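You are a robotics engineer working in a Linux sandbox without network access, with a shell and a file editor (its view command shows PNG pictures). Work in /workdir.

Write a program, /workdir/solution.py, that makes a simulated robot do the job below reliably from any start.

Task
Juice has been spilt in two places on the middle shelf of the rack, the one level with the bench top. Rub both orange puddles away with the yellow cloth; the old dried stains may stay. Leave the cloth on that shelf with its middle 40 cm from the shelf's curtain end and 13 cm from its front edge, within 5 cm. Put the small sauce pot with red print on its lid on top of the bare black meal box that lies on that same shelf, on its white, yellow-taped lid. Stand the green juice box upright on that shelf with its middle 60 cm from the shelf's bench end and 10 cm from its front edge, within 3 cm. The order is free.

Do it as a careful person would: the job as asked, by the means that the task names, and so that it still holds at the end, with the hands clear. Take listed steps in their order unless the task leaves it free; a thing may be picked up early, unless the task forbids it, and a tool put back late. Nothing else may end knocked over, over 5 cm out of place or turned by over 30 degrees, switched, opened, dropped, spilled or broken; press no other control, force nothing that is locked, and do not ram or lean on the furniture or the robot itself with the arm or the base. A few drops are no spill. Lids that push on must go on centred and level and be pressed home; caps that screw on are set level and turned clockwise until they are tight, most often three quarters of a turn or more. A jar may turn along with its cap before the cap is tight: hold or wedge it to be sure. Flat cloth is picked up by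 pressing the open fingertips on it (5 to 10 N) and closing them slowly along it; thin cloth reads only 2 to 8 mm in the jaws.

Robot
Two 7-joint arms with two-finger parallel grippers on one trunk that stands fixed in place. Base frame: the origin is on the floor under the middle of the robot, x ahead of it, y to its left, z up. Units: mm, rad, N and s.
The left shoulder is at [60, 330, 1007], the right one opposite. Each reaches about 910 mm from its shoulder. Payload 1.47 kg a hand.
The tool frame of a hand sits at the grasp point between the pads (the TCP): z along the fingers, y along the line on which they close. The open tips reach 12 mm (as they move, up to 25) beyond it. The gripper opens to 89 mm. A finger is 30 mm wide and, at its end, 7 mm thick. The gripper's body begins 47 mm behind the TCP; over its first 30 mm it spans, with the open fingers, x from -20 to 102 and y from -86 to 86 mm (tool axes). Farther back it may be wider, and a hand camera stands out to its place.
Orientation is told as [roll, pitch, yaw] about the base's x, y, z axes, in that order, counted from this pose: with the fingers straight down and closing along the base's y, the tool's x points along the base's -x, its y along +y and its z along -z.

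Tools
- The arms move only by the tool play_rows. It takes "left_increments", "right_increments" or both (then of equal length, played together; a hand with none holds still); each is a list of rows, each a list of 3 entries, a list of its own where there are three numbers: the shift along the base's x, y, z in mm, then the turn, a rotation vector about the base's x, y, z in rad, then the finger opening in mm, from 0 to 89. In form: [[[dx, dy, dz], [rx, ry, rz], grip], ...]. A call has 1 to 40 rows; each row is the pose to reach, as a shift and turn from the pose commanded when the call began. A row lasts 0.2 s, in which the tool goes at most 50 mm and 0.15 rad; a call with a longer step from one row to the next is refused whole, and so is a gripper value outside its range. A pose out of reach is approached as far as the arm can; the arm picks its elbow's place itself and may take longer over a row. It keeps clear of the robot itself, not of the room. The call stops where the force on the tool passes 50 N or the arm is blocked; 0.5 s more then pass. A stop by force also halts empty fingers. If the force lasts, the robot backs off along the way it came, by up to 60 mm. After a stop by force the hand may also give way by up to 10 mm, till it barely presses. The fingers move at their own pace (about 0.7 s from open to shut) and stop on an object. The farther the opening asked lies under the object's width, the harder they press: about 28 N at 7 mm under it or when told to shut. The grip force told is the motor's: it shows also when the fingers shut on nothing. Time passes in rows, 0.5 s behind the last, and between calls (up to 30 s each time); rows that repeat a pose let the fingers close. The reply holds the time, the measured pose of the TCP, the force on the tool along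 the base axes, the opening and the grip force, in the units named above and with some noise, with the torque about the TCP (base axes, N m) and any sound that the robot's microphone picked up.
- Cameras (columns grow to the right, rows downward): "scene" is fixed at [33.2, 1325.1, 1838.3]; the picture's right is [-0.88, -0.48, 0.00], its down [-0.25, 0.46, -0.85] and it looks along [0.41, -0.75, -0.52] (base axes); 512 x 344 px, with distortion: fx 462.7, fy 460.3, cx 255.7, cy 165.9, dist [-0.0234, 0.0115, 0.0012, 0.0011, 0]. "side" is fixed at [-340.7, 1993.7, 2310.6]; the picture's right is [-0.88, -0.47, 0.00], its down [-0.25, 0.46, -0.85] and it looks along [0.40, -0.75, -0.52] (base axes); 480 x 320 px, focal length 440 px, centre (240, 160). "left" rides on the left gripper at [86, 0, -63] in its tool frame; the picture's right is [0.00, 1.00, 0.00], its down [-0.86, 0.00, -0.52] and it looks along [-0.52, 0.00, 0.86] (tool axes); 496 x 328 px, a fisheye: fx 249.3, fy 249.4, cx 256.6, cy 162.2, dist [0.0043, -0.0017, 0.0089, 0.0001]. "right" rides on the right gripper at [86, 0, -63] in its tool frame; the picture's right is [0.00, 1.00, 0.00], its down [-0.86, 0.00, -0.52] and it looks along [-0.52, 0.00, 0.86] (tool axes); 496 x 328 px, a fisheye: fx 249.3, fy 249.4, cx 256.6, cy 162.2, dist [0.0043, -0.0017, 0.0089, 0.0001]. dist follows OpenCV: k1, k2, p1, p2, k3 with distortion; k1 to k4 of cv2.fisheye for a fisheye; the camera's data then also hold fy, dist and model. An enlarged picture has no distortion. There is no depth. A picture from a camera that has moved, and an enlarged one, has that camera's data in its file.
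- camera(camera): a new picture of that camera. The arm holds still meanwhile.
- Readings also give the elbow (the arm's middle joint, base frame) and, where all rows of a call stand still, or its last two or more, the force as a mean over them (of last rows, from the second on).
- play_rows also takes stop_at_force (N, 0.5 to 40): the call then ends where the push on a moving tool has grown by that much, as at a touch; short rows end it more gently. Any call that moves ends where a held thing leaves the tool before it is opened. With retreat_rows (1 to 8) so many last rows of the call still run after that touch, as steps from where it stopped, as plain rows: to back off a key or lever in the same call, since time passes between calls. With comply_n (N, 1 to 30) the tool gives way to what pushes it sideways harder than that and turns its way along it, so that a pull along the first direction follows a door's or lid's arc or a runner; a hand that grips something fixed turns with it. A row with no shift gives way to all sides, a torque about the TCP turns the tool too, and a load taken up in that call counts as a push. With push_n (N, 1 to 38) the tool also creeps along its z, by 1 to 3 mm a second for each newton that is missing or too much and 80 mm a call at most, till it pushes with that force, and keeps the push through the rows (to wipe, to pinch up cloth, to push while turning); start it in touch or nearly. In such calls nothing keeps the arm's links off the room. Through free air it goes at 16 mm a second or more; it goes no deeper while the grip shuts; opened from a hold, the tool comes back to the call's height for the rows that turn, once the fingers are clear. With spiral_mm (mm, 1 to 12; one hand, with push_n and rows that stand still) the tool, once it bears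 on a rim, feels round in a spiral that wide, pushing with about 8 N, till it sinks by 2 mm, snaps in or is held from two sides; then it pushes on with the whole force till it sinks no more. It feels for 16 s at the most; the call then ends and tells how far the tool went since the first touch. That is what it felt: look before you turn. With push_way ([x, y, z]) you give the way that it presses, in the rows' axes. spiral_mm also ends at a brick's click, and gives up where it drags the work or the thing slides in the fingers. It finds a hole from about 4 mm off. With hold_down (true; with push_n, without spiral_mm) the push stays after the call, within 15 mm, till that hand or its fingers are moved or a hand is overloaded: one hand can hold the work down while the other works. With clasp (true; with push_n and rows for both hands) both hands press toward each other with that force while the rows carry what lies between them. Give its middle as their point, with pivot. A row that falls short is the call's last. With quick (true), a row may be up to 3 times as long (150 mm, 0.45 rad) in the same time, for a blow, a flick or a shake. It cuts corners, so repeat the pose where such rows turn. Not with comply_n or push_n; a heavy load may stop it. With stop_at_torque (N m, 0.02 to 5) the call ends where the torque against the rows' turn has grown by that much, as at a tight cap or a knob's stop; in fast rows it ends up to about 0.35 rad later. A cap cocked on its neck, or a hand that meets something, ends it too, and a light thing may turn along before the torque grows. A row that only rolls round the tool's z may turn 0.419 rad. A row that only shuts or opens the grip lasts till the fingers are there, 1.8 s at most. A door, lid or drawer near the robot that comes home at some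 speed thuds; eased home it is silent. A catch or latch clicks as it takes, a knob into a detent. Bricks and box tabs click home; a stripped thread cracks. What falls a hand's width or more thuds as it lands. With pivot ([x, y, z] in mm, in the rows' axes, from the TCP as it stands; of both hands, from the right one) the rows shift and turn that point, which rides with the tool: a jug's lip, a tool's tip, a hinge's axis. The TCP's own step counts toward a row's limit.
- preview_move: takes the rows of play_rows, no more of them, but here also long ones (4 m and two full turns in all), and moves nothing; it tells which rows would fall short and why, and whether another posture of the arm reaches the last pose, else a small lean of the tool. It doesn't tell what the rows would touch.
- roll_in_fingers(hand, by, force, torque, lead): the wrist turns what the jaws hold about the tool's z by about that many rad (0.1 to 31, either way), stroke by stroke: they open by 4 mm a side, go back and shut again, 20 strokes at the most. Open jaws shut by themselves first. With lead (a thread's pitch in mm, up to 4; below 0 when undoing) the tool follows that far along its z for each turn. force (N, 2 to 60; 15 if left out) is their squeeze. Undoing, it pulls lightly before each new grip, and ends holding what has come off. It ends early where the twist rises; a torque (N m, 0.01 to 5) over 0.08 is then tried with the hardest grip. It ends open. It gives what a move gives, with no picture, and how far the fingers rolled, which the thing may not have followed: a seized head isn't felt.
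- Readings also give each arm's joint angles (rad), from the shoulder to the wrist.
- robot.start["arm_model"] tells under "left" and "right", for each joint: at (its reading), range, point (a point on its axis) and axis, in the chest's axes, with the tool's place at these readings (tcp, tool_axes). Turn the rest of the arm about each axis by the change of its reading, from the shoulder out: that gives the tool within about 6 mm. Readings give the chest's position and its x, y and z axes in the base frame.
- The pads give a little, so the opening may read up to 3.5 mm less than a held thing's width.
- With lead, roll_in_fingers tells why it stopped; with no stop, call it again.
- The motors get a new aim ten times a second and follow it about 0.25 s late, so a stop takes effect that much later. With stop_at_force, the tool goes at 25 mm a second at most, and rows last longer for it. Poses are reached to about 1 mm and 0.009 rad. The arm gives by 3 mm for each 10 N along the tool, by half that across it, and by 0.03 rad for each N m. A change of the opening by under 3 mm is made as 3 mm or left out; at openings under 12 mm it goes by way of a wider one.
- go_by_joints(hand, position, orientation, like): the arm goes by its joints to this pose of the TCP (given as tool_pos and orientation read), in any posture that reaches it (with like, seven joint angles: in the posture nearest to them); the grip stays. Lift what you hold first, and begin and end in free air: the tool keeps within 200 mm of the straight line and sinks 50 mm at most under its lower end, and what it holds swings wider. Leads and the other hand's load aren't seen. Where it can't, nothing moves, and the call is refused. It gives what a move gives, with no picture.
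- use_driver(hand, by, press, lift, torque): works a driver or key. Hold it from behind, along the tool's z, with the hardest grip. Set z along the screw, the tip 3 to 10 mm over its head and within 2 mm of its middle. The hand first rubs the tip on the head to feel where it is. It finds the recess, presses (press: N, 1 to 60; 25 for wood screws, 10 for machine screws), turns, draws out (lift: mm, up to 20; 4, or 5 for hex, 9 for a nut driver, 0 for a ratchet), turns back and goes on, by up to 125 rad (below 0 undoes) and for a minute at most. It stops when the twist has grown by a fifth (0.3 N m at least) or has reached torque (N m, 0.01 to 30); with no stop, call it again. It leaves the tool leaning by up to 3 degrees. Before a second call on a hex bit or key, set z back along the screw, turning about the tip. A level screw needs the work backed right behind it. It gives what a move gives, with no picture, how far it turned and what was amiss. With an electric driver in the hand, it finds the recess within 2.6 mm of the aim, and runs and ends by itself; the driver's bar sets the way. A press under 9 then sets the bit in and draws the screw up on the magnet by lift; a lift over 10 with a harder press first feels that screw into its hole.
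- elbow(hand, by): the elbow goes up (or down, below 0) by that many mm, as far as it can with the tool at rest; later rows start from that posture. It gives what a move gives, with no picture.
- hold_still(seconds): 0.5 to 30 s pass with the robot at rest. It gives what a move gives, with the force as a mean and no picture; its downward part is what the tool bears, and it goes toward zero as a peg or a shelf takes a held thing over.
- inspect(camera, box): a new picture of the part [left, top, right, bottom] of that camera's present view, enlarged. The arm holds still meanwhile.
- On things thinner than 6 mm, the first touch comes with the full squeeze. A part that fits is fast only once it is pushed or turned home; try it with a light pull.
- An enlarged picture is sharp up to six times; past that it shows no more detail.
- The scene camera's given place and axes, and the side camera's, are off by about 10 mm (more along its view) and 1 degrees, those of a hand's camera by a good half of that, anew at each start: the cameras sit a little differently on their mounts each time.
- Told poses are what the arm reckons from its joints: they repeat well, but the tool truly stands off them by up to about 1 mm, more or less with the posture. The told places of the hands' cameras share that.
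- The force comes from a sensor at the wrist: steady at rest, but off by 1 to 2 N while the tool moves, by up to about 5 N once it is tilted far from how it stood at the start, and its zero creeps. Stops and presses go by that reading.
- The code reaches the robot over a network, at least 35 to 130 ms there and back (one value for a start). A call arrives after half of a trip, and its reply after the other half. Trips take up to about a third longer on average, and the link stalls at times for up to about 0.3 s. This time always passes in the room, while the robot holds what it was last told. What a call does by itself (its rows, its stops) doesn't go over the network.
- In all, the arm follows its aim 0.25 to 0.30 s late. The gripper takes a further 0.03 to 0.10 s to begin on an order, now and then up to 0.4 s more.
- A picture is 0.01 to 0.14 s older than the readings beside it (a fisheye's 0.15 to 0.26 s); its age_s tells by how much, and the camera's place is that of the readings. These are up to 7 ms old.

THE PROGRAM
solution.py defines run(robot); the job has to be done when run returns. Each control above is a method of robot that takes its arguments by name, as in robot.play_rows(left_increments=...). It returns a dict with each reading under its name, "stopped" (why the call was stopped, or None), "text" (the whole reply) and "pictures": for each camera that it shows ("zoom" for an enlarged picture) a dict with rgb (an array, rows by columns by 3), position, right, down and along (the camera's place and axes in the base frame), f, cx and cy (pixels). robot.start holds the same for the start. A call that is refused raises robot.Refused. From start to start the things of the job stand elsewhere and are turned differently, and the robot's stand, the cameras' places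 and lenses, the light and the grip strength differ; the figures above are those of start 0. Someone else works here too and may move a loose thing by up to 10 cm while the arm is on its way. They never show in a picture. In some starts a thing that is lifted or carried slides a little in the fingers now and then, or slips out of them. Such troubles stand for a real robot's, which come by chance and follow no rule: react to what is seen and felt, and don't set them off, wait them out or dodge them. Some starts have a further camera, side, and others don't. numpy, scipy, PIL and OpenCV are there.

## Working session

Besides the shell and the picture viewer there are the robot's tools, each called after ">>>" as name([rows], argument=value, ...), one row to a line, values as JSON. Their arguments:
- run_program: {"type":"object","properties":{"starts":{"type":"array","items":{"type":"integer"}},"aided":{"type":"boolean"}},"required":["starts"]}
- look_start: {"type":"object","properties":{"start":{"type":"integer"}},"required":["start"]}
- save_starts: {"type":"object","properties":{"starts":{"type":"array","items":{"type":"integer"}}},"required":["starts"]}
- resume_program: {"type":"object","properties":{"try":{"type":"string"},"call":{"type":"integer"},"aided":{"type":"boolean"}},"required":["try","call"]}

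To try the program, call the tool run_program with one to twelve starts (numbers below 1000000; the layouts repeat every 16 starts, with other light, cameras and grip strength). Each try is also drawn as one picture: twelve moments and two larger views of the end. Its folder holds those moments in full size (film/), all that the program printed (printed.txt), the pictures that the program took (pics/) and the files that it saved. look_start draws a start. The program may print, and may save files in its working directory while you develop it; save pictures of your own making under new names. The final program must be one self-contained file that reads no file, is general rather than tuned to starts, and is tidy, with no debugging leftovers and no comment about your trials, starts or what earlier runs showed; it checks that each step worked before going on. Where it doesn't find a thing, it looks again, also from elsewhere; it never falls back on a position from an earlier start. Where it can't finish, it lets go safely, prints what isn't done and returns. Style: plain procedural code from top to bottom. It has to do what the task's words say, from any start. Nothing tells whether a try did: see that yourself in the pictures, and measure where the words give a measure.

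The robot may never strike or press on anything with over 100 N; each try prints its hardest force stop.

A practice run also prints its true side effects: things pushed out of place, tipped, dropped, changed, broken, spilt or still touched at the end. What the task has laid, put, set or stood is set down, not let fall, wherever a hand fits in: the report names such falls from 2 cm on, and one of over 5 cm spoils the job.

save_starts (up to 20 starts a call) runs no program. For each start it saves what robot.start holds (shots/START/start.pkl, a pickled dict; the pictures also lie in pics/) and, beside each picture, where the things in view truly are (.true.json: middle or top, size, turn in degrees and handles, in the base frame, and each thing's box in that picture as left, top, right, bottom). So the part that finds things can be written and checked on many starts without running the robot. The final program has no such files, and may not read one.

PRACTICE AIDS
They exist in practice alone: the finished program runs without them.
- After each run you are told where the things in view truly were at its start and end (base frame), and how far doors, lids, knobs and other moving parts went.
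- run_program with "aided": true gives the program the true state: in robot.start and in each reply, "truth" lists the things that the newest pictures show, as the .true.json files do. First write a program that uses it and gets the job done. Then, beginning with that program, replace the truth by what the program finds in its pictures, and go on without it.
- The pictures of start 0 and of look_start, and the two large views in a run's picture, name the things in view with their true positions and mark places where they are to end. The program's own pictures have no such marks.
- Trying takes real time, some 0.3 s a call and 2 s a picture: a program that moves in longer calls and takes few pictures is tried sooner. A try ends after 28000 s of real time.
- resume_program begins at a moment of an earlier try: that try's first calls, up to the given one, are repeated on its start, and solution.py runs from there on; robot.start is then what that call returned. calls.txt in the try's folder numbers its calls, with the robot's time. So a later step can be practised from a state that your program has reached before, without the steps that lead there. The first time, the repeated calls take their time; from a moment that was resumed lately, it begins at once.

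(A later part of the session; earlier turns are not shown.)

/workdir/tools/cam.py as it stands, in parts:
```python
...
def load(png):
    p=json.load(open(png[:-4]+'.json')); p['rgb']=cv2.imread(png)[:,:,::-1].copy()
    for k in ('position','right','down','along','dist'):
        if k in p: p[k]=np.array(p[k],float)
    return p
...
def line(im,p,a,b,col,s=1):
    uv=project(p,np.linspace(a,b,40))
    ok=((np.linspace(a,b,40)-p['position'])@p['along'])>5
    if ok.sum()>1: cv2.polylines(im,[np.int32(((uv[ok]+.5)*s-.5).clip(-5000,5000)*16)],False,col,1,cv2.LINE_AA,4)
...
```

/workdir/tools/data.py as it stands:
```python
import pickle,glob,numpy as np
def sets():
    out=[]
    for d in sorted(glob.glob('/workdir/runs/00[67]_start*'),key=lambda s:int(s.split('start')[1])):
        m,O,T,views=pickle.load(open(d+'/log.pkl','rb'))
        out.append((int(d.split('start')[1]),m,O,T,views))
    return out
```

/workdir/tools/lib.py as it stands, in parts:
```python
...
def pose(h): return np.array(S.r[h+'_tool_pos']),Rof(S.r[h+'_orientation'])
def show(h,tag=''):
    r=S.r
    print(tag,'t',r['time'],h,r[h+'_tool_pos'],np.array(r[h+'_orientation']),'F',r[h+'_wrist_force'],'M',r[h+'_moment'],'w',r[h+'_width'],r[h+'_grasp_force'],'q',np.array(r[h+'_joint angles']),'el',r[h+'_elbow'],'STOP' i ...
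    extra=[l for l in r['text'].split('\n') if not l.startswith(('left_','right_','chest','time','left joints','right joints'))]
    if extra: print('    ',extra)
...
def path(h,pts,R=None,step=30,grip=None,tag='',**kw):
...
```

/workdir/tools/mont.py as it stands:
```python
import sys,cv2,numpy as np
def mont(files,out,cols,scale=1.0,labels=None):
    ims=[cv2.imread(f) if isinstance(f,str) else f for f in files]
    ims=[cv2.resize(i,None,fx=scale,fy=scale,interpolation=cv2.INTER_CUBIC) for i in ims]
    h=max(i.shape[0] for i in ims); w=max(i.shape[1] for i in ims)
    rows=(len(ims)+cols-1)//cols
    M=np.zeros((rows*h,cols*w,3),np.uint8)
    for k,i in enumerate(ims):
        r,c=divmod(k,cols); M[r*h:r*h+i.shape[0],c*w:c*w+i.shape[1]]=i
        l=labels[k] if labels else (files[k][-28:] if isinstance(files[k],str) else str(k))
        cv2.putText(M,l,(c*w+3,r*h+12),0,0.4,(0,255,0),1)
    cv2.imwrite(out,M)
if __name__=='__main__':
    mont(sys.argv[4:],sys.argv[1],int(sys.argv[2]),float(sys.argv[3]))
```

View /workdir/v/a.png

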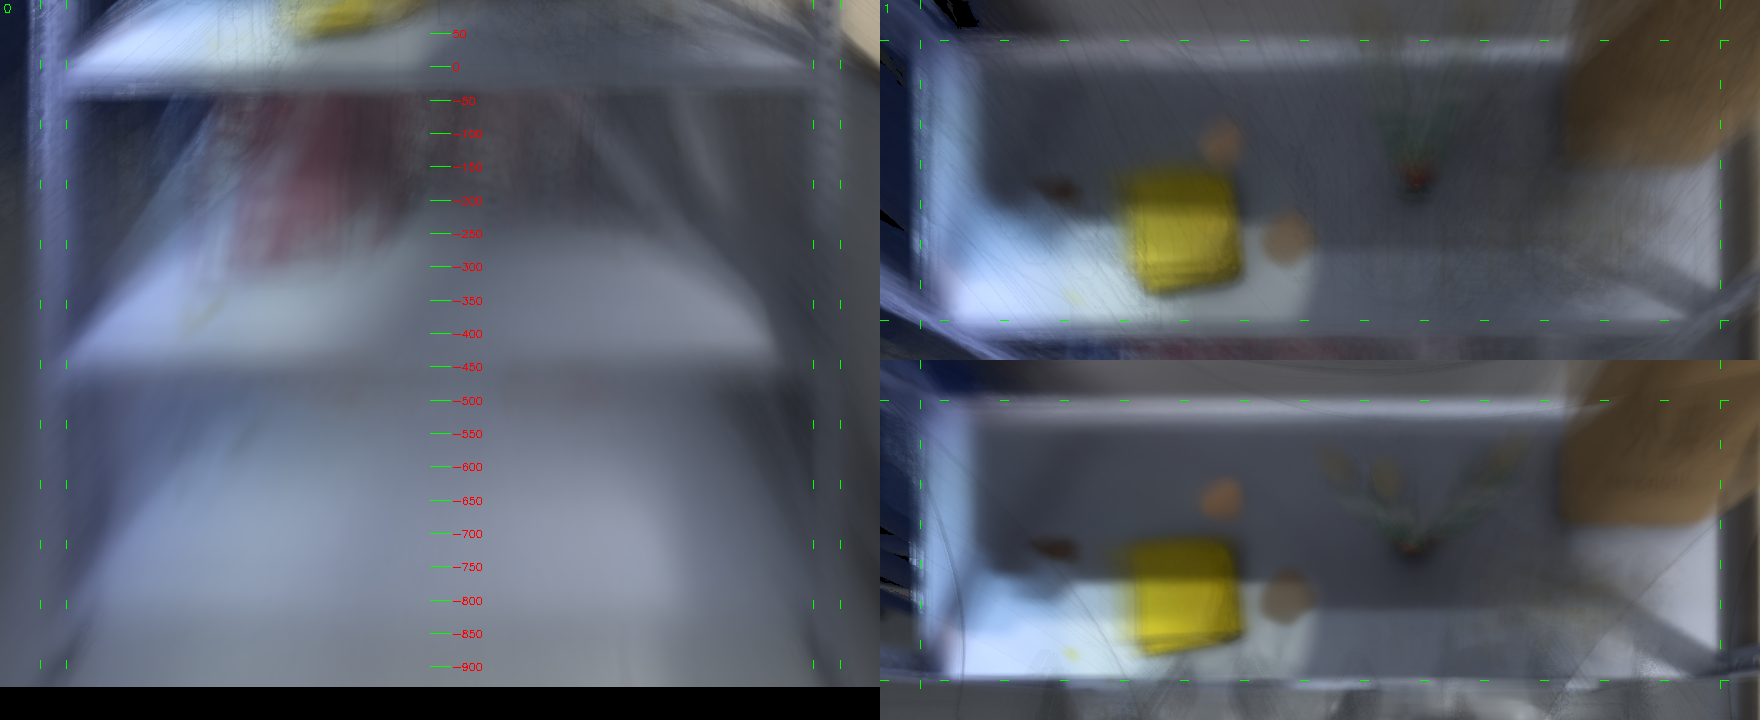

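```bash
mkdir -p /workdir/src; cd /workdir; cat > src/p0_head.py <<'E'
"""Wipe two puddles off a rack shelf, put a sauce pot on a meal box and stand a juice box on its mark.

The rack is found first. From then on everything is reckoned in the shelf frame (mm):
x runs from the front edge to the back, y from the bench end to the curtain end, z up from the shelf.
"""
import cv2
import numpy as np
from scipy import ndimage
from scipy.spatial.transform import Rotation

HANDS = ("left", "right")
UP = np.array([0.0, 0.0, 1.0])

# The rack.
SHELF_DEPTH, SHELF_LENGTH, SHELF_HEIGHT = 420.0, 1200.0, 909.0
LIP, POST, HEADROOM = 40.0, 40.0, 400.0
LOWER_SHELF = -440.0

state = {"origin": np.zeros(3), "turn": np.eye(3), "mount": {hand: np.zeros(6) for hand in HANDS}}


# ---------------------------------------------------------------- geometry

def rotation(vector):
    """The rotation matrix of a rotation vector."""
    return cv2.Rodrigues(np.asarray(vector, float))[0]


def rotation_vector(matrix):
    return Rotation.from_matrix(matrix).as_rotvec()


def about_z(angle):
    return rotation([0.0, 0.0, angle])


def grid(*axes):
    """All combinations of the axes' values, one to a row."""
    return np.stack(np.meshgrid(*axes, indexing="ij"), -1).reshape(-1, len(axes)).astype(float)


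def unit(vectors):
    return vectors / (np.linalg.norm(vectors, axis=-1, keepdims=True) + 1e-9)


# ---------------------------------------------------------------- cameras

def make_view(picture, mount, origin, turn):
    """A picture's camera, corrected by its mount's error, in the frame with that origin and turn."""
    axes = np.array([picture["right"], picture["down"], picture["along"]], float)
    position = np.asarray(picture["position"], float) + mount[:3] @ axes
    return {"rgb": picture["rgb"], "position": (position - origin) @ turn, "axes": rotation(mount[3:]) @ axes @ turn,
            "focal": np.array([picture["f"], picture.get("fy", picture["f"])]),
            "centre": np.array([picture["cx"], picture["cy"]]),
            "fisheye": picture["dist"] if picture.get("model") == "fisheye" else None}


def fisheye_stretch(view, angle):
    k, square = view["fisheye"], angle * angle
    return 1 + square * (k[0] + square * (k[1] + square * (k[2] + square * k[3])))


def project(view, points):
    """The pixels at which points show."""
    local = (points - view["position"]) @ view["axes"].T
    if view["fisheye"] is None:
        scale = 1 / np.maximum(local[..., 2], 1e-3)
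    else:
        radius = np.hypot(local[..., 0], local[..., 1]) + 1e-9
        angle = np.arctan2(radius, local[..., 2])
        scale = angle * fisheye_stretch(view, angle) / radius
    return view["centre"] + view["focal"] * local[..., :2] * scale[..., None]


def rays(view, pixels):
    """The directions in which pixels look."""
    flat = (pixels - view["centre"]) / view["focal"]
    radius = np.linalg.norm(flat, axis=-1, keepdims=True) + 1e-9
    angle = np.arctan(radius)
    if view["fisheye"] is not None:
        for _ in range(8):
            angle = radius / fisheye_stretch(view, angle)
    return np.concatenate([flat / radius * np.sin(angle), np.cos(angle)], -1) @ view["axes"]


def on_level(view, pixels, height):
    """Where the pixels' rays meet the level plane at that height."""
    ray = rays(view, np.asarray(pixels, float))
    return view["position"] + ray * (height - view["position"][2]) / np.minimum(ray[..., 2:], -1e-3)


def sample(image, pixels):
    """The image's values at the pixels, zero outside."""
    flat = np.clip(pixels.reshape(-1, 2), -1e4, 1e4).astype(np.float32)
    padded = np.resize(flat, (len(flat) // 1024 + 1, 1024, 2))
    values = cv2.remap(image, padded, None, cv2.INTER_LINEAR)
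    return values.reshape(-1, *image.shape[2:])[:len(flat)].reshape(pixels.shape[:-1] + image.shape[2:])


def lens_mask(view):
    """True where the picture shows the room, and not the fisheye's dark corners."""
    height, width = view["rgb"].shape[:2]
    columns, lines = np.meshgrid(np.arange(width), np.arange(height))
    inside = (columns > 1) & (lines > 1) & (columns < width - 2) & (lines < height - 2)
    if view["fisheye"] is not None:
        inside &= np.hypot(columns - view["centre"][0], lines - view["centre"][1]) < 1.05 * view["focal"][0]
    return inside
E
cat > src/p1_rack.py <<'E'


# ---------------------------------------------------------------- finding the rack

def rack_edges():
    """Short pieces of the rack's edges: their middles, directions, and the way to their brighter side."""
    along, deep = np.array([0.0, 1.0, 0.0]), np.array([1.0, 0.0, 0.0])
    lines = [((0, 60, 0), along, SHELF_LENGTH - 120, deep),
             ((0, 60, -LIP), along, SHELF_LENGTH - 120, UP),
             ((SHELF_DEPTH, 60, 0), along, SHELF_LENGTH - 120, -deep),
             ((0, 60, LOWER_SHELF), along, SHELF_LENGTH - 120, deep),
             ((60, 0, 0), deep, SHELF_DEPTH - 120, along),
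             ((60, SHELF_LENGTH, 0), deep, SHELF_DEPTH - 120, -along)]
    for end, inward in ((0, along), (SHELF_LENGTH, -along)):
        lines.append(((0, end, -600), UP, 800, inward))
    pieces = [(np.array(start) + way * step, way, bright, k) for k, (start, way, length, bright) in enumerate(lines)
              for step in np.arange(10, length, 20)]
    return [np.array(column, float) for column in zip(*pieces)]


def brightness(view, blur):
    return cv2.GaussianBlur(np.log(view["rgb"].mean(2, dtype=np.float32) + 8), (0, 0), blur)


def edge_normals(view, middles, ways, bright):
    """Where edge pieces show, and their normals in the picture, toward the brighter side."""
    pixels = project(view, middles)
    normals = unit(project(view, middles + ways) - pixels)[..., ::-1] * [1, -1]
    side = np.sum(normals * (project(view, middles + bright) - pixels), -1, keepdims=True)
    return pixels, normals * np.sign(side)


def rack_frame(pose):
    """Origin and turn of the shelf frame for a pose: x, y and z of the shelf's centre, and its yaw."""
    turn = about_z(pose[3])
    return pose[:3] - turn @ [SHELF_DEPTH / 2, SHELF_LENGTH / 2, 0], turn


def search_rack(pictures):
    """The rack's rough pose: the one whose edges meet the most contrast in the pictures."""
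    middles, ways, bright, _ = rack_edges()
    middles, ways, bright = middles[::3] - [SHELF_DEPTH / 2, SHELF_LENGTH / 2, 0], ways[::3], bright[::3]
    slopes = []
    for _, picture in pictures:
        view = make_view(picture, np.zeros(6), np.zeros(3), np.eye(3))
        level = brightness(view, 2.0)
        slope = np.dstack(np.gradient(level)[::-1])
        slope = slope / (np.linalg.norm(slope, axis=2, keepdims=True) + 0.02)
        clear = ndimage.binary_erosion(lens_mask(view) & (level > np.median(level) - 0.8), iterations=3)
        slopes.append((view, np.float32(slope * clear[..., None])))
    best_score, best = -np.inf, None
    for yaw in np.arange(-0.3, 0.31, 0.025):
        turn = about_z(yaw)
        centres = grid(np.arange(560, 1000, 12), np.arange(-300, 700, 25), [SHELF_HEIGHT])
        score = np.zeros(len(centres))
        for view, slope in slopes:
            pixels, normals = edge_normals(view, centres[:, None] + middles @ turn.T, ways @ turn.T, bright @ turn.T)
            score += np.sum(np.maximum(np.sum(sample(slope, pixels) * normals, -1), 0) ** 3, 1)
        if score.max() > best_score:
            best_score, best = score.max(), np.append(centres[score.argmax()], yaw)
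    return best, best_score / (len(middles) * len(pictures))


def fit_rack(pictures, pose):
    """Fit the rack's pose and both hand cameras' mounts to the edges in the pictures."""
    middles, ways, bright, kind = rack_edges()
    spread = np.array([60, 60, 2, 0.05] + [5, 5, 5, 0.009, 0.009, 0.009] * 2)
    prior = np.concatenate([pose[:2], [SHELF_HEIGHT, pose[3]], np.zeros(12)])
    offsets = np.arange(-24, 24.1, 0.5)

    def views_at(values):
        mounts = dict(zip(HANDS, values[4:].reshape(2, 6)))
        return [make_view(picture, mounts[hand], *rack_frame(values[:4])) for hand, picture in pictures]

    levels = [brightness(view, 0.8) for view in views_at(prior)]
    masks = [np.float32(ndimage.binary_erosion(lens_mask(view) & (level > np.median(level) - 1.1), iterations=2))
             for view, level in zip(views_at(prior), levels)]
    values = prior.copy()
    for widths in ((7, 6, 5, 4, 3, 2.5), (3, 2, 1.5, 1.2, 1.0)):
        nudged = [views_at(values + 0.01 * step) for step in np.diag(spread)]
        profiles, slopes, kinds = [], [], []
        for index, view in enumerate(views_at(values)):
            pixels, normals = edge_normals(view, middles, ways, bright)
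            strip = (project(view, middles[:, None] + ways[:, None] * np.linspace(-8, 8, 5)[:, None])[:, :, None]
                     + offsets[:, None] * normals[:, None, None])
            rise = np.gradient(sample(levels[index], strip).mean(1), offsets, axis=1)
            rise = np.maximum(rise, -0.3 * rise) * (sample(masks[index], strip).min(1) > 0.99)
            peaks = rise * (rise >= ndimage.maximum_filter1d(rise, 5, axis=1))
            shown = sample(masks[index], pixels) > 0.99
            profiles.append(((peaks / (peaks + 0.03)) ** 2)[shown])
            slopes.append(np.stack([np.sum((project(other[index], middles) - pixels) * normals, 1) / 0.01
                                    for other in nudged], 1)[shown])
            kinds.append(np.c_[np.full(len(kind), index), kind][shown])
        profiles, slopes = np.concatenate(profiles), np.concatenate(slopes)
        change, known = np.zeros(len(values)), (prior - values) / spread
        for width in np.repeat(widths, 6):
            match = profiles * np.exp(-0.5 * ((offsets - (slopes @ change)[:, None]) / width) ** 2)
            total = match.sum(1) + 1e-9
            weight = total / (total + 0.15) / (2 * width ** 2)
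            change = np.linalg.solve(slopes.T * weight @ slopes + np.eye(len(values)),
                                     slopes.T * weight @ (match @ offsets / total) + known)
        values = values + change * spread
    state["debug"] = (np.concatenate(kinds), match @ offsets / total - slopes @ change, total)
    return values[:4], dict(zip(HANDS, values[4:].reshape(2, 6))), np.mean(total > 0.1)
E
cat > tools/dev.py <<'E'
import glob,sys,numpy as np
sys.path.insert(0,'/workdir/tools')
np.set_printoptions(precision=2,suppress=True,linewidth=200)
for f in sorted(glob.glob('/workdir/src/p*.py')): exec(compile(open(f).read(),f,'exec'))
E
cat > tools/t_rack.py <<'E'
from dev import *
from data import sets
import time,pickle
res={}
for s,m,O,T,V in sets():
    t=time.time(); true=np.r_[O+[210,600,0],0]
    pics=[(h,p) for tag,h,r,p in V if tag=='start']
    p0,sc=search_rack(pics); t1=time.time()-t
    p1,mo,q1=fit_rack(pics,p0)
    pics=[(h,p) for tag,h,r,p in V if tag in('start','look','look2')]
    p2,mo,q2=fit_rack(pics,p1); res[s]=(p2,mo)
    k=[1,1,1,57.3]
    print(s,'%.1fs'%t1,(p0-true)*k,'%.2f'%sc,(p1-true)*k,'%.2f'%q1,(p2-true)*k,'%.2f'%q2,mo['right']*[1,1,1,57,57,57])
pickle.dump(res,open('/workdir/v/cal.pkl','wb'))
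E
python3 tools/t_rack.py
```

```text
16 6.1s [5.   0.   0.   1.43] 0.17 [ 4.67  3.03 -1.03  0.38] 0.86 [ 1.96 -1.47 -1.84 -0.03] 0.79 [ 2.9  -2.3   0.58 -0.41  0.18 -0.19]
17 6.0s [  5.   -25.     0.     1.43] 0.15 [ 6.32 -2.46 -1.26  0.42] 0.90 [ 2.55 -0.84 -1.31  0.18] 0.79 [ 4.56 -3.01 -2.76 -0.11 -0.09  0.35]
18 6.2s [7. 0. 0. 0.] 0.18 [ 7.21  8.23 -1.05  0.22] 0.88 [ 3.28  5.73 -2.58 -0.15] 0.81 [-6.42 -1.13  0.89  0.18  0.4  -0.2 ]
19 5.3s [-5.  0.  0.  0.] 0.19 [-0.35  5.5   0.17 -0.24] 0.81 [ 1.69  3.7   0.02 -0.07] 0.74 [ 0.12  1.64  2.92  0.25 -0.2   0.27]
20 5.0s [7. 0. 0. 0.] 0.20 [ 7.15  2.06 -1.41  0.11] 0.87 [ 2.72  3.22 -0.94 -0.24] 0.80 [-0.83 -3.5  -6.12 -0.25  0.31 -0.08]
21 4.9s [17.    0.    0.   -1.43] 0.20 [ 11.45 -13.4   -0.88  -0.48] 0.89 [ 4.97  5.64 -2.39 -0.24] 0.79 [-4.46 -4.94  4.63  0.07  0.06 -0.1 ]
22 4.7s [-5.  0.  0.  0.] 0.21 [ 3.49  0.68 -0.71  0.4 ] 0.84 [ 2.93 -1.67 -0.73  0.01] 0.76 [ 4.03 -0.07 -4.97  0.1   0.19 -0.11]
23 4.9s [3. 0. 0. 0.] 0.19 [ 6.66 -6.73 -0.3   0.05] 0.84 [ 2.44 -3.94 -0.29 -0.06] 0.76 [  6.09  -2.95 -11.5    0.25  -0.12   0.03]
24 5.3s [ 7.    0.    0.   -1.43] 0.17 [ 7.36 -1.55 -0.8  -0.1 ] 0.87 [ 2.07  4.8  -1.57 -0.11] 0.77 [-4.47 -3.05 -3.58  0.45 -0.3  -0.37]
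25 5.7s [-9.  0.  0.  0.] 0.16 [ 8.8   5.68 -0.39 -0.2 ] 0.84 [ 4.89  5.8  -1.86 -0.25] 0.75 [-2.32 -2.91 -0.64  0.77 -0.01 -0.34]
26 5.5s [ -5.   -25.     0.     1.43] 0.18 [ 5.66 -2.08 -1.47  0.59] 0.87 [ 2.16  0.09 -1.51  0.03] 0.81 [ 2.69  0.6  -4.09  0.06  0.46 -0.49]
27 6.4s [5.   0.   0.   1.43] 0.15 [ 8.01  6.85 -1.12  0.69] 0.87 [ 3.5   3.43 -0.19  0.04] 0.78 [-0.19 -8.1  -8.37  0.12  0.63 -0.48]
28 6.7s [3. 0. 0. 0.] 0.20 [ 4.85 -4.86 -1.5   0.35] 0.89 [ 3.65  3.59 -1.31 -0.09] 0.78 [-7.33 -1.56 -8.23 -0.03  0.12 -0.32]
29 6.7s [7. 0. 0. 0.] 0.19 [-0.28  1.78  0.62  0.13] 0.79 [ 2.1  -1.89  1.29  0.16] 0.73 [ 5.23 -0.08  0.27  0.04  0.65 -0.13]
30 6.1s [ 3.    0.    0.   -1.43] 0.23 [ 0.43  8.91  0.78 -0.96] 0.82 [ 2.88 -0.05  0.08 -0.09] 0.77 [ 1.32  0.19  4.12  0.18  0.26 -0.08]
31 6.0s [3. 0. 0. 0.] 0.24 [  8.02 -11.32   0.93   0.38] 0.85 [ 3.14  6.43 -0.59  0.01] 0.78 [-5.03 -9.26  2.29  0.39 -0.69 -0.02]
```

```bash
cd /workdir; cat > tools/t_geo.py <<'E'
from dev import *
from data import sets
from mont import mont
import pickle
src=open('/workdir/src/p1_rack.py').read().replace('[60, 60, 2, 0.05]','[.01,.01,.01,1e-5]')
exec(src)
base=rack_edges; D=sets()
mid0,ways0,br0,kind0=base(); nk=int(kind0.max())+1
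off=np.zeros((nk,3))
rack_edges=lambda:[mid0+off[kind0.astype(int)],ways0,br0,kind0]
import re
src2=src.replace('np.c_[np.full(len(kind), index), kind]','np.c_[np.full(len(kind), index), kind, np.stack([np.sum((project(view,middles+e)-pixels)*normals,1) for e in np.eye(3)],1)]').replace('def rack_edges','def _x').replace('total)\n    return values','total,slopes)\n    return values')
exec(src2)
for it in range(4):
    H=np.eye(nk*3)*0.02; g=-off.ravel()*0.02; cal={}; sup=np.zeros((nk,2)); 
    for s,m,O,T,V in D:
        pics=[(h,p) for tag,h,r,p in V if tag in('start','look','look2','look3','cloth')]
        p,mo,q=fit_rack(pics,np.r_[O+[210,600,0],0]); cal[s]=(p,mo)
        K,res,tot,S=state['debug']; w=tot/(tot+.15)/2
        J=np.zeros((len(K),nk*3))
        for a in range(3): J[np.arange(len(K)),K[:,1].astype(int)*3+a]=K[:,2+a]
        A=S.T*w@S+np.eye(16); B=J.T*w@S
        H+=J.T*w@J-B@np.linalg.solve(A,B.T); g+=J.T*w@res
        for k in range(nk): sup[k]+=[(tot[K[:,1]==k]>.1).sum(),(K[:,1]==k).sum()]
    off+=np.linalg.solve(H,g).reshape(nk,3)*1.3; print(off.ravel(),sup[:,0]/sup[:,1])
pickle.dump(cal,open('/workdir/v/caltrue.pkl','wb'))
print(np.array([np.r_[c[1]['left'],c[1]['right']] for c in cal.values()]).mean(0)*([1,1,1,57,57,57]*2),np.array([np.r_[c[1]['left'],c[1]['right']] for c in cal.values()]).std(0)*([1,1,1,57,57,57]*2))
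def avg(Xf,tags):
    acc=0;n=0
    for s,m,O,T,V in D:
        for tag,h,r,p in V:
            if tag not in tags: continue
            v=make_view(p,cal[s][1][h],O,np.eye(3))
            a=sample(p['rgb'].astype(np.float32)/np.float32(p['rgb'].mean()),project(v,Xf))
            w=(a.mean(2)>0.3)[...,None]*1.0
            acc=acc+a*w; n=n+w
    return np.uint8((acc/(n+1e-3)*90).clip(0,255))[:,:,::-1].copy()
s=1.5
vs=np.arange(1260,-60,-s); zs=np.arange(100,-930,-s)
A=avg(np.stack(np.broadcast_arrays(0.,vs[None,:],zs[:,None]),-1),('start',))
for z in range(-900,100,50):
    c=int((100-z)/s); cv2.line(A,(430,c),(450,c),(0,255,0),1); cv2.putText(A,str(z),(452,c+4),0,.35,(0,0,255))
for v in (0,40,1160,1200):
    c=int((1260-v)/s)
    for y in range(0,690,60): cv2.line(A,(c,y),(c,y+8),(0,255,0),1)
us=np.arange(480,-60,-s)
B=avg(np.stack(np.broadcast_arrays(us[:,None],vs[None,:],0.),-1),('start',))
C=avg(np.stack(np.broadcast_arrays(us[:,None],vs[None,:],0.),-1),('look','look2'))
for I in (B,C):
  for v in (0,1200):
    c=int((1260-v)/s)
    for y in range(0,690,40): cv2.line(I,(c,y),(c,y+8),(0,255,0),1)
  for u in (0,420):
    c=int((480-u)/s)
    for x in range(0,900,60): cv2.line(I,(x,c),(x+8,c),(0,255,0),1)
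mont([A,np.vstack([B,C])],'v/a.png',2)
E
python3 tools/t_geo.py
```

```text
[ 3.31 -0.   -3.94  3.61 -0.    0.09 -5.61 -0.    0.42  1.44  0.   10.21  0.   -0.53 -3.95  0.   -4.72 -0.07  2.07 -0.63  0.    2.1   3.98 -0.  ] [0.8  0.41 0.88 0.56 0.72 0.97 0.63 0.63]
[ 3.67 -0.   -4.45  4.32  0.    2.58 -9.01 -0.    2.61  1.64 -0.   12.95 -0.   -0.24 -3.63  0.   -7.9   2.25  2.12 -1.76  0.    2.14  3.74  0.  ] [0.86 0.61 0.88 0.56 0.73 0.98 0.63 0.63]
[  3.53   0.    -4.01   4.31   0.     2.5  -10.68   0.     3.95   1.7   -0.    13.49   0.     0.34  -2.64  -0.    -7.76   2.7    2.07  -1.94  -0.     1.99   3.34   0.  ] [0.86 0.64 0.87 0.56 0.73 0.99 0.63 0.63]
[  3.59  -0.    -4.16   4.46   0.     2.2  -10.71   0.     4.03   1.85   0.    13.08  -0.     0.22  -2.73  -0.    -8.07   2.98   2.18  -2.16   0.     2.04   3.36  -0.  ] [0.86 0.64 0.87 0.56 0.72 0.98 0.63 0.63]
[ 1.36 -1.35  0.49  0.29 -0.    0.03  2.31 -1.56  2.22  0.21  0.02 -0.07] [3.32 3.22 5.84 0.48 0.36 0.37 2.66 2.72 4.55 0.25 0.31 0.25]
```

View /workdir/v/a.png

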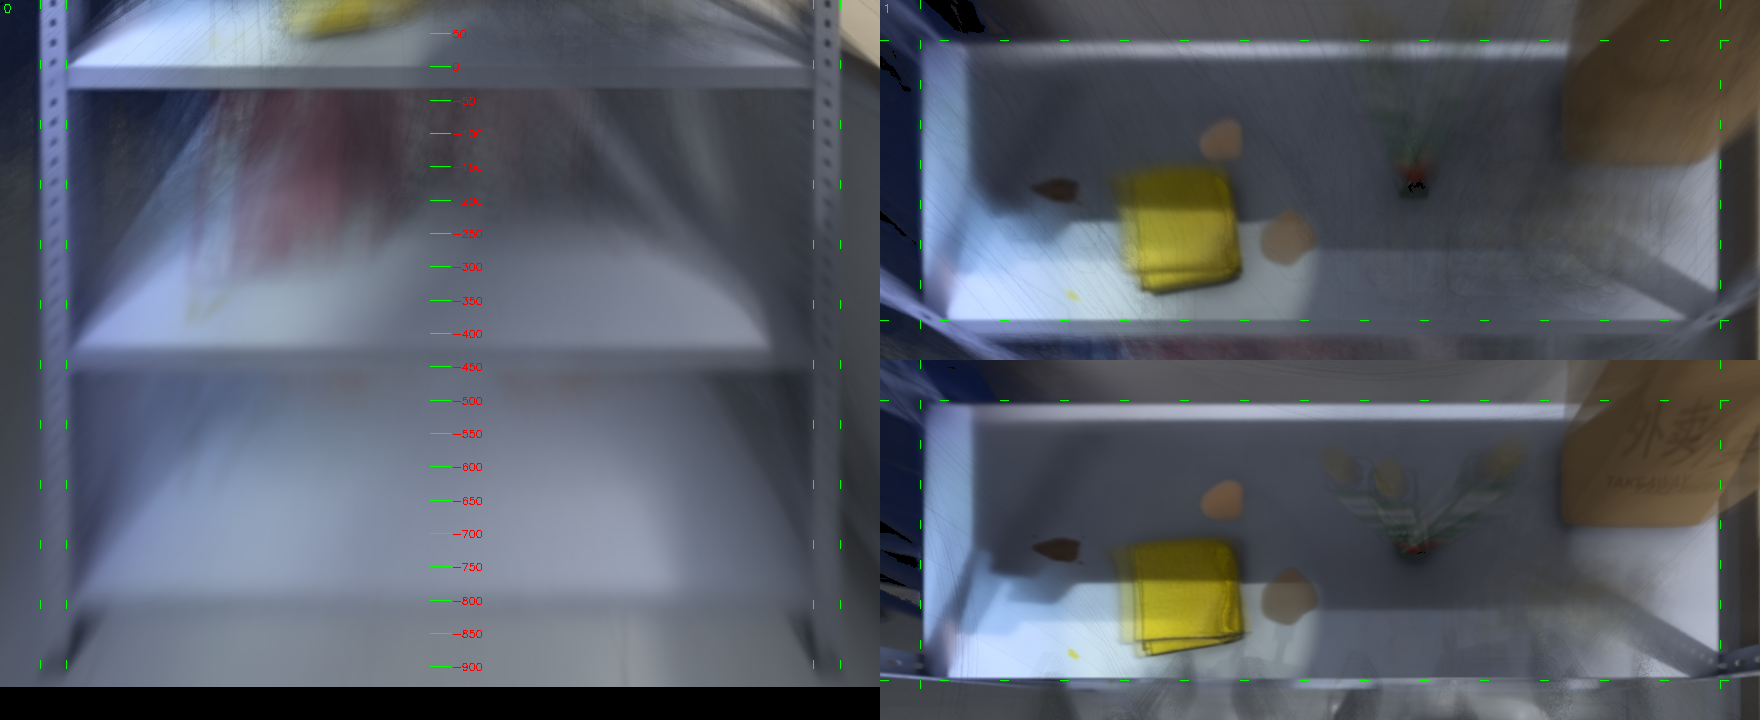

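```bash
cd /workdir; python3 - <<'E'
s=open('src/p1_rack.py').read()
a=s.index('    lines = [((0, 60, 0)'); b=s.index('    pieces = [')
s=s[:a]+'''    lines = [((INSET, 60, 0), along, SHELF_LENGTH - 120, deep),
             ((INSET, 60, -LIP), along, SHELF_LENGTH - 120, UP),
             ((SHELF_DEPTH - INSET, 60, 0), along, SHELF_LENGTH - 120, -deep),
             ((INSET, 60, LOWER_SHELF), along, SHELF_LENGTH - 120, deep)]
    for end, inward in ((0, along), (SHELF_LENGTH, -along)):
        lines += [((60, end, 0) + INSET * inward, deep, SHELF_DEPTH - 120, inward), ((0, end, -600), UP, 800, inward)]
'''+s[b:]
open('src/p1_rack.py','w').write(s)
s=open('src/p0_head.py').read()
s=s.replace('''LIP, POST, HEADROOM = 40.0, 40.0, 400.0
LOWER_SHELF = -440.0''','''LIP, POST, INSET, HEADROOM, LOWER_SHELF = 35.0, 40.0, 3.0, 400.0, -425.0''')
open('src/p0_head.py','w').write(s)
s=open('tools/t_geo.py').read()
s=s.replace("H=np.eye(nk*3)*0.02; g=-off.ravel()*0.02;","pw=np.full((nk,3),.02); pw[[0,2,4,6],2]=1e5; pw[[1,3],0]=1e5; H=np.diag(pw.ravel()); g=-(off*pw).ravel();")
open('tools/t_geo.py','w').write(s)
E
python3 tools/t_geo.py; python3 tools/t_rack.py | cut -c1-150
```

```text
[-0.86 -0.   -0.   -0.    0.    0.45  0.47  0.    0.   -0.    0.   -9.5   0.   -2.72 -0.    0.47 -1.73  0.    0.    1.76  0.    0.02  2.52 -0.  ] [0.82 0.65 0.88 0.55 0.72 0.63 0.98 0.62]
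[-1.09  0.   -0.   -0.    0.    0.11  1.69 -0.    0.   -0.    0.   -9.89  0.   -3.38 -0.    0.45 -2.46 -0.   -0.    2.42  0.   -0.03  3.62  0.  ] [0.84 0.65 0.88 0.55 0.72 0.63 0.98 0.62]
[ -1.17  -0.    -0.    -0.     0.    -0.03   2.24  -0.     0.    -0.    -0.   -10.44  -0.    -3.79  -0.     0.42  -2.86   0.    -0.     2.85   0.     0.     4.54   0.  ] [0.85 0.64 0.88 0.55 0.72 0.63 0.98 0.62]
[ -1.2    0.    -0.    -0.    -0.    -0.1    2.44  -0.     0.    -0.    -0.   -10.61   0.    -3.95   0.     0.41  -3.    -0.     0.     2.94   0.     0.03   4.68  -0.  ] [0.85 0.63 0.88 0.55 0.73 0.62 0.98 0.62]
[ 0.44  0.6  -3.6   0.08 -0.03  0.05  2.34  0.01 -2.02  0.03  0.04 -0.09] [3.24 3.23 5.9  0.48 0.37 0.36 2.71 2.68 4.64 0.25 0.31 0.25]
16 5.8s [-7.  0.  0.  0.] 0.19 [-1.35  5.98 -0.51  0.12] 0.87 [-1.06 -0.58 -0.65 -0.12] 0.79 [-0.73 -1.67  2.33 -0.33  0.02 -0.31]
17 5.9s [ 5.   50.    0.   -1.43] 0.14 [ 0.58  3.33 -0.6   0.09] 0.89 [-0.79  0.29  0.09  0.16] 0.81 [ 0.15 -1.83 -1.35 -0.06 -0.32  0.28]
18 5.6s [-5.  0.  0.  0.] 0.22 [ 0.18 -0.3  -0.04  0.12] 0.93 [-0.75 -0.86 -0.61 -0.02] 0.84 [ 0.41  1.2   2.86  0.19  0.34 -0.1 ]
19 5.8s [-5.  0.  0.  0.] 0.19 [-8.55 -1.64  1.68 -0.52] 0.85 [-1.61 -2.23  1.53 -0.01] 0.79 [ 6.17  5.17  5.39  0.14 -0.33  0.3 ]
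20 6.2s [7. 0. 0. 0.] 0.19 [-0.15 -4.2  -0.4   0.03] 0.84 [-0.67  0.66  0.02 -0.14] 0.80 [ 1.01 -1.53 -3.32 -0.3   0.17  0.02]
21 6.2s [ 5.    0.    0.   -1.43] 0.20 [ 4.54 -3.99  0.05 -0.62] 0.92 [ 0.42  0.55 -0.8  -0.14] 0.81 [ 2.21 -2.43  7.54  0.05  0.08  0.09]
22 6.7s [-5.  0.  0.  0.] 0.24 [-3.24  3.7   0.22  0.11] 0.81 [-0.19 -0.49  0.13 -0.03] 0.77 [-1.01  1.66 -2.35  0.04 -0.07 -0.23]
23 5.6s [3. 0. 0. 0.] 0.18 [-3.16  1.07  0.73 -0.36] 0.86 [-1.23 -1.46  0.39 -0.06] 0.78 [ 3.   -1.24 -8.49  0.27 -0.17 -0.01]
24 5.5s [ 7.    0.    0.   -1.43] 0.17 [ 1.57 -1.66 -0.23 -0.06] 0.87 [-1.24 -0.21 -0.18 -0.01] 0.81 [ 1.13 -0.87 -0.56  0.41 -0.41 -0.29]
25 5.2s [ 3.    0.    0.   -2.86] 0.16 [ 0.58 -4.87  0.63 -0.33] 0.87 [-0.05 -0.49 -0.03 -0.08] 0.79 [ 5.87  1.01  1.58  0.7  -0.01 -0.21]
26 5.1s [-5.  0.  0.  0.] 0.19 [-1.91  0.9  -0.06  0.46] 0.89 [-0.84  2.13 -0.68  0.04] 0.83 [-0.32  1.76 -1.29  0.07  0.4  -0.57]
27 6.3s [-7.  0.  0.  0.] 0.15 [ 1.05  3.29 -0.31  0.51] 0.91 [-0.13 -0.48  1.58  0.09] 0.80 [ 3.8  -5.71 -5.95  0.11  0.54 -0.48]
28 6.4s [ -9. -25.   0.   0.] 0.20 [-3.06 -1.95 -0.34  0.09] 0.90 [-0.56 -2.41  0.46  0.  ] 0.79 [-0.12  1.67 -5.75 -0.07  0.04 -0.25]
29 6.6s [-5.  0.  0.  0.] 0.19 [-7.5   1.65  1.48  0.12] 0.83 [-1.15 -0.24  1.72  0.05] 0.77 [ 1.61  1.89  3.58  0.01  0.52 -0.27]
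30 6.3s [-9.  0.  0.  0.] 0.20 [-4.78  0.82  0.63 -0.41] 0.90 [-0.91  0.12  1.07 -0.13] 0.78 [-3.07  1.14  5.47  0.3   0.05 -0.17]
31 6.7s [3. 0. 0. 0.] 0.24 [ 0.82 -2.2   1.57 -0.13] 0.88 [-1.67 -0.85  1.45  0.08] 0.79 [ 4.14 -5.91  4.4   0.41 -0.65  0.12]
```

```bash
cd /workdir; sed -i 's/35.0, 40.0, 3.0, 400.0, -425.0/35.0, 40.0, 1.5, 400.0, -433.0/' src/p0_head.py; python3 tools/t_rack.py | cut -c60-110 | tail -4; cat > tools/t_col.py <<'E'
from dev import *
from data import sets
from mont import mont
import pickle
cal=pickle.load(open('/workdir/v/cal.pkl','rb')); D=sets()
acc={}; boxes=[]; pots=[]
for s,m,O,T,V in D:
    org,turn=rack_frame(cal[s][0])
    for tag,h,r,p in V[2:]:
        v=make_view(p,cal[s][1][h],org,turn); im=p['rgb'].astype(np.float32)
        def L(name): return (np.array(T[name]['centre'])-org)@turn*[1,1,0]
        ref=sample(im,project(v,grid(np.arange(20,400,20),np.arange(20,1200,20),[0]))); ref=np.median(ref[ref.sum(1)>30],0)
        def add(n,X):
            c=sample(im,project(v,np.array(X,float)))
            if c.sum()>0: acc.setdefault(n,[]).append(np.r_[np.log((c[0]+4)/(c[1]+4))-np.log((ref[0]+4)/(ref[1]+4)),np.log((c[1]+4)/(c[2]+4))-np.log((ref[1]+4)/(ref[2]+4)),np.log(c.mean()/ref.mean())])
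        acc.setdefault('ref',[]).append(ref)
        if h=='left':
            for n,X in dict(cloth=[121,799,25],clothdark=[180,799,25],pud1=[115,655,0],pud2=[270,745,0],stain=[195,1000,0],sh1=[60,1100,0],sh2=[60,650,0],sh3=[300,900,0],sh4=[250,1150,0]).items(): add(n,X)
        else:
            b=L('taped box of rice'); a=np.radians(T['taped box of rice']['yaw']); Rb=about_z(a)
            for n,X in dict(cap=[201,460,121],green=[182,442,50],bag=[228,200,20],sh5=[300,600,0],sh6=[30,50,0],lid=b+Rb@[-50,0,50],tape=b+Rb@[-14,0,50],print=L('chilli sauce pot')+[0,0,32],potlid=L('chilli sauce pot')+[-18,0,32]).items(): add(n,X)
            if tag=='look':
                g=np.stack(np.broadcast_arrays(np.arange(-110,110,.5)[None,:],np.arange(75,-75,-.5)[:,None],50.),-1)
                boxes.append(sample(im,project(v,b+g@Rb.T))/ref.mean()*70)
            if tag in('look','look2','look3'):
                g=np.stack(np.broadcast_arrays(np.arange(50,-50,-.5)[:,None],np.arange(50,-50,-.5)[None,:],32.),-1)
                pots.append(sample(im,project(v,L('chilli sauce pot')+g))/ref.mean()*70)
for n,a in acc.items():
    a=np.array(a); print(n.ljust(10),np.percentile(a,8,axis=0),np.median(a,0),np.percentile(a,92,axis=0))
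B=np.uint8(np.median(boxes,0).clip(0,255))[:,:,::-1].copy()
for x in (-85.5,0,85.5): cv2.line(B,(int((x+110)*2),0),(int((x+110)*2),300),(0,255,0),1)
for y in (-55,0,55): cv2.line(B,(0,int((y+75)*2)),(440,int((y+75)*2)),(0,255,0),1)
P=[np.uint8(p.clip(0,255))[:,:,::-1].copy() for p in pots]
for p in P: cv2.circle(p,(100,100),54,(0,255,0),1)
mont([cv2.resize(p,(130,130)) for p in P],'/workdir/v/b.png',12,1,['']*48)
b=cv2.imread('/workdir/v/b.png'); M=np.zeros((820,1560,3),np.uint8); M[:520]=b; M[520:,:440]=B
for k in range(2): M[520:,440*(k+1):440*(k+2)]=np.uint8(boxes[k*3+1].clip(0,255))[:,:,::-1]
cv2.imwrite('/workdir/v/a.png',M)
E
python3 tools/t_col.py
```

```text
] 0.90 [ 0.89 -3.14 -0.04  0.02] 0.79 [ 1.57  1.6  
83 [ 0.19 -0.58  1.26  0.11] 0.76 [ 3.18  1.91  2.3
90 [ 0.47 -0.21  0.69 -0.08] 0.79 [-1.18  1.08  4.4
-0.36 -1.43  1.15  0.11] 0.80 [ 5.98 -6.01  2.94  0
ref        [48.61 50.76 54.41] [55.55 56.75 62.08] [62.49 65.   72.92]
cloth      [0.08 2.05 0.22] [0.1  2.44 0.35] [0.12 2.73 0.43]
clothdark  [ 0.13  2.02 -0.43] [ 0.15  2.29 -0.31] [ 0.17  2.55 -0.26]
pud1       [0.09 0.19 0.07] [0.12 0.22 0.18] [0.18 0.28 0.32]
pud2       [ 0.26  0.33 -0.03] [0.3  0.38 0.11] [0.32 0.41 0.24]
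stain      [ 0.21  0.21 -0.88] [ 0.25  0.26 -0.76] [ 0.29  0.32 -0.68]
sh1        [-0.09 -0.11  1.09] [-0.07 -0.08  1.16] [-0.05 -0.03  1.27]
sh2        [-0.06  0.01  0.36] [-0.03  0.04  0.71] [-0.01  0.06  0.83]
sh3        [-0.04 -0.05 -0.09] [-0.03 -0.03 -0.03] [-0.01 -0.01  0.02]
sh4        [-0.19 -0.15  0.78] [-0.17 -0.12  0.83] [-0.15 -0.08  0.9 ]
cap        [ 0.19  1.06 -0.32] [ 0.22  1.18 -0.27] [ 0.24  1.29 -0.18]
green      [-0.82  0.3  -1.16] [-0.62  0.48 -0.91] [-0.22  0.64 -0.49]
bag        [ 0.17  0.34 -0.35] [ 0.21  0.38 -0.19] [ 0.25  0.41 -0.06]
sh5        [-0.21 -0.07 -1.12] [-0.04 -0.04  0.01] [-0.01  0.2   0.11]
sh6        [-0.06 -0.06 -1.61] [-0.04 -0.03  0.2 ] [-0.    0.05  0.29]
lid        [-0.05  0.02 -0.02] [-0.01  0.05  0.12] [0.03 0.07 0.71]
tape       [-0.05  0.02 -0.05] [-0.01  0.05  0.17] [0.03 0.08 0.66]
print      [ 0.19  0.05 -0.44] [ 0.3   0.09 -0.11] [0.41 0.13 0.6 ]
potlid     [-0.04  0.04 -0.04] [0.01 0.07 0.18] [0.04 0.09 0.76]
```

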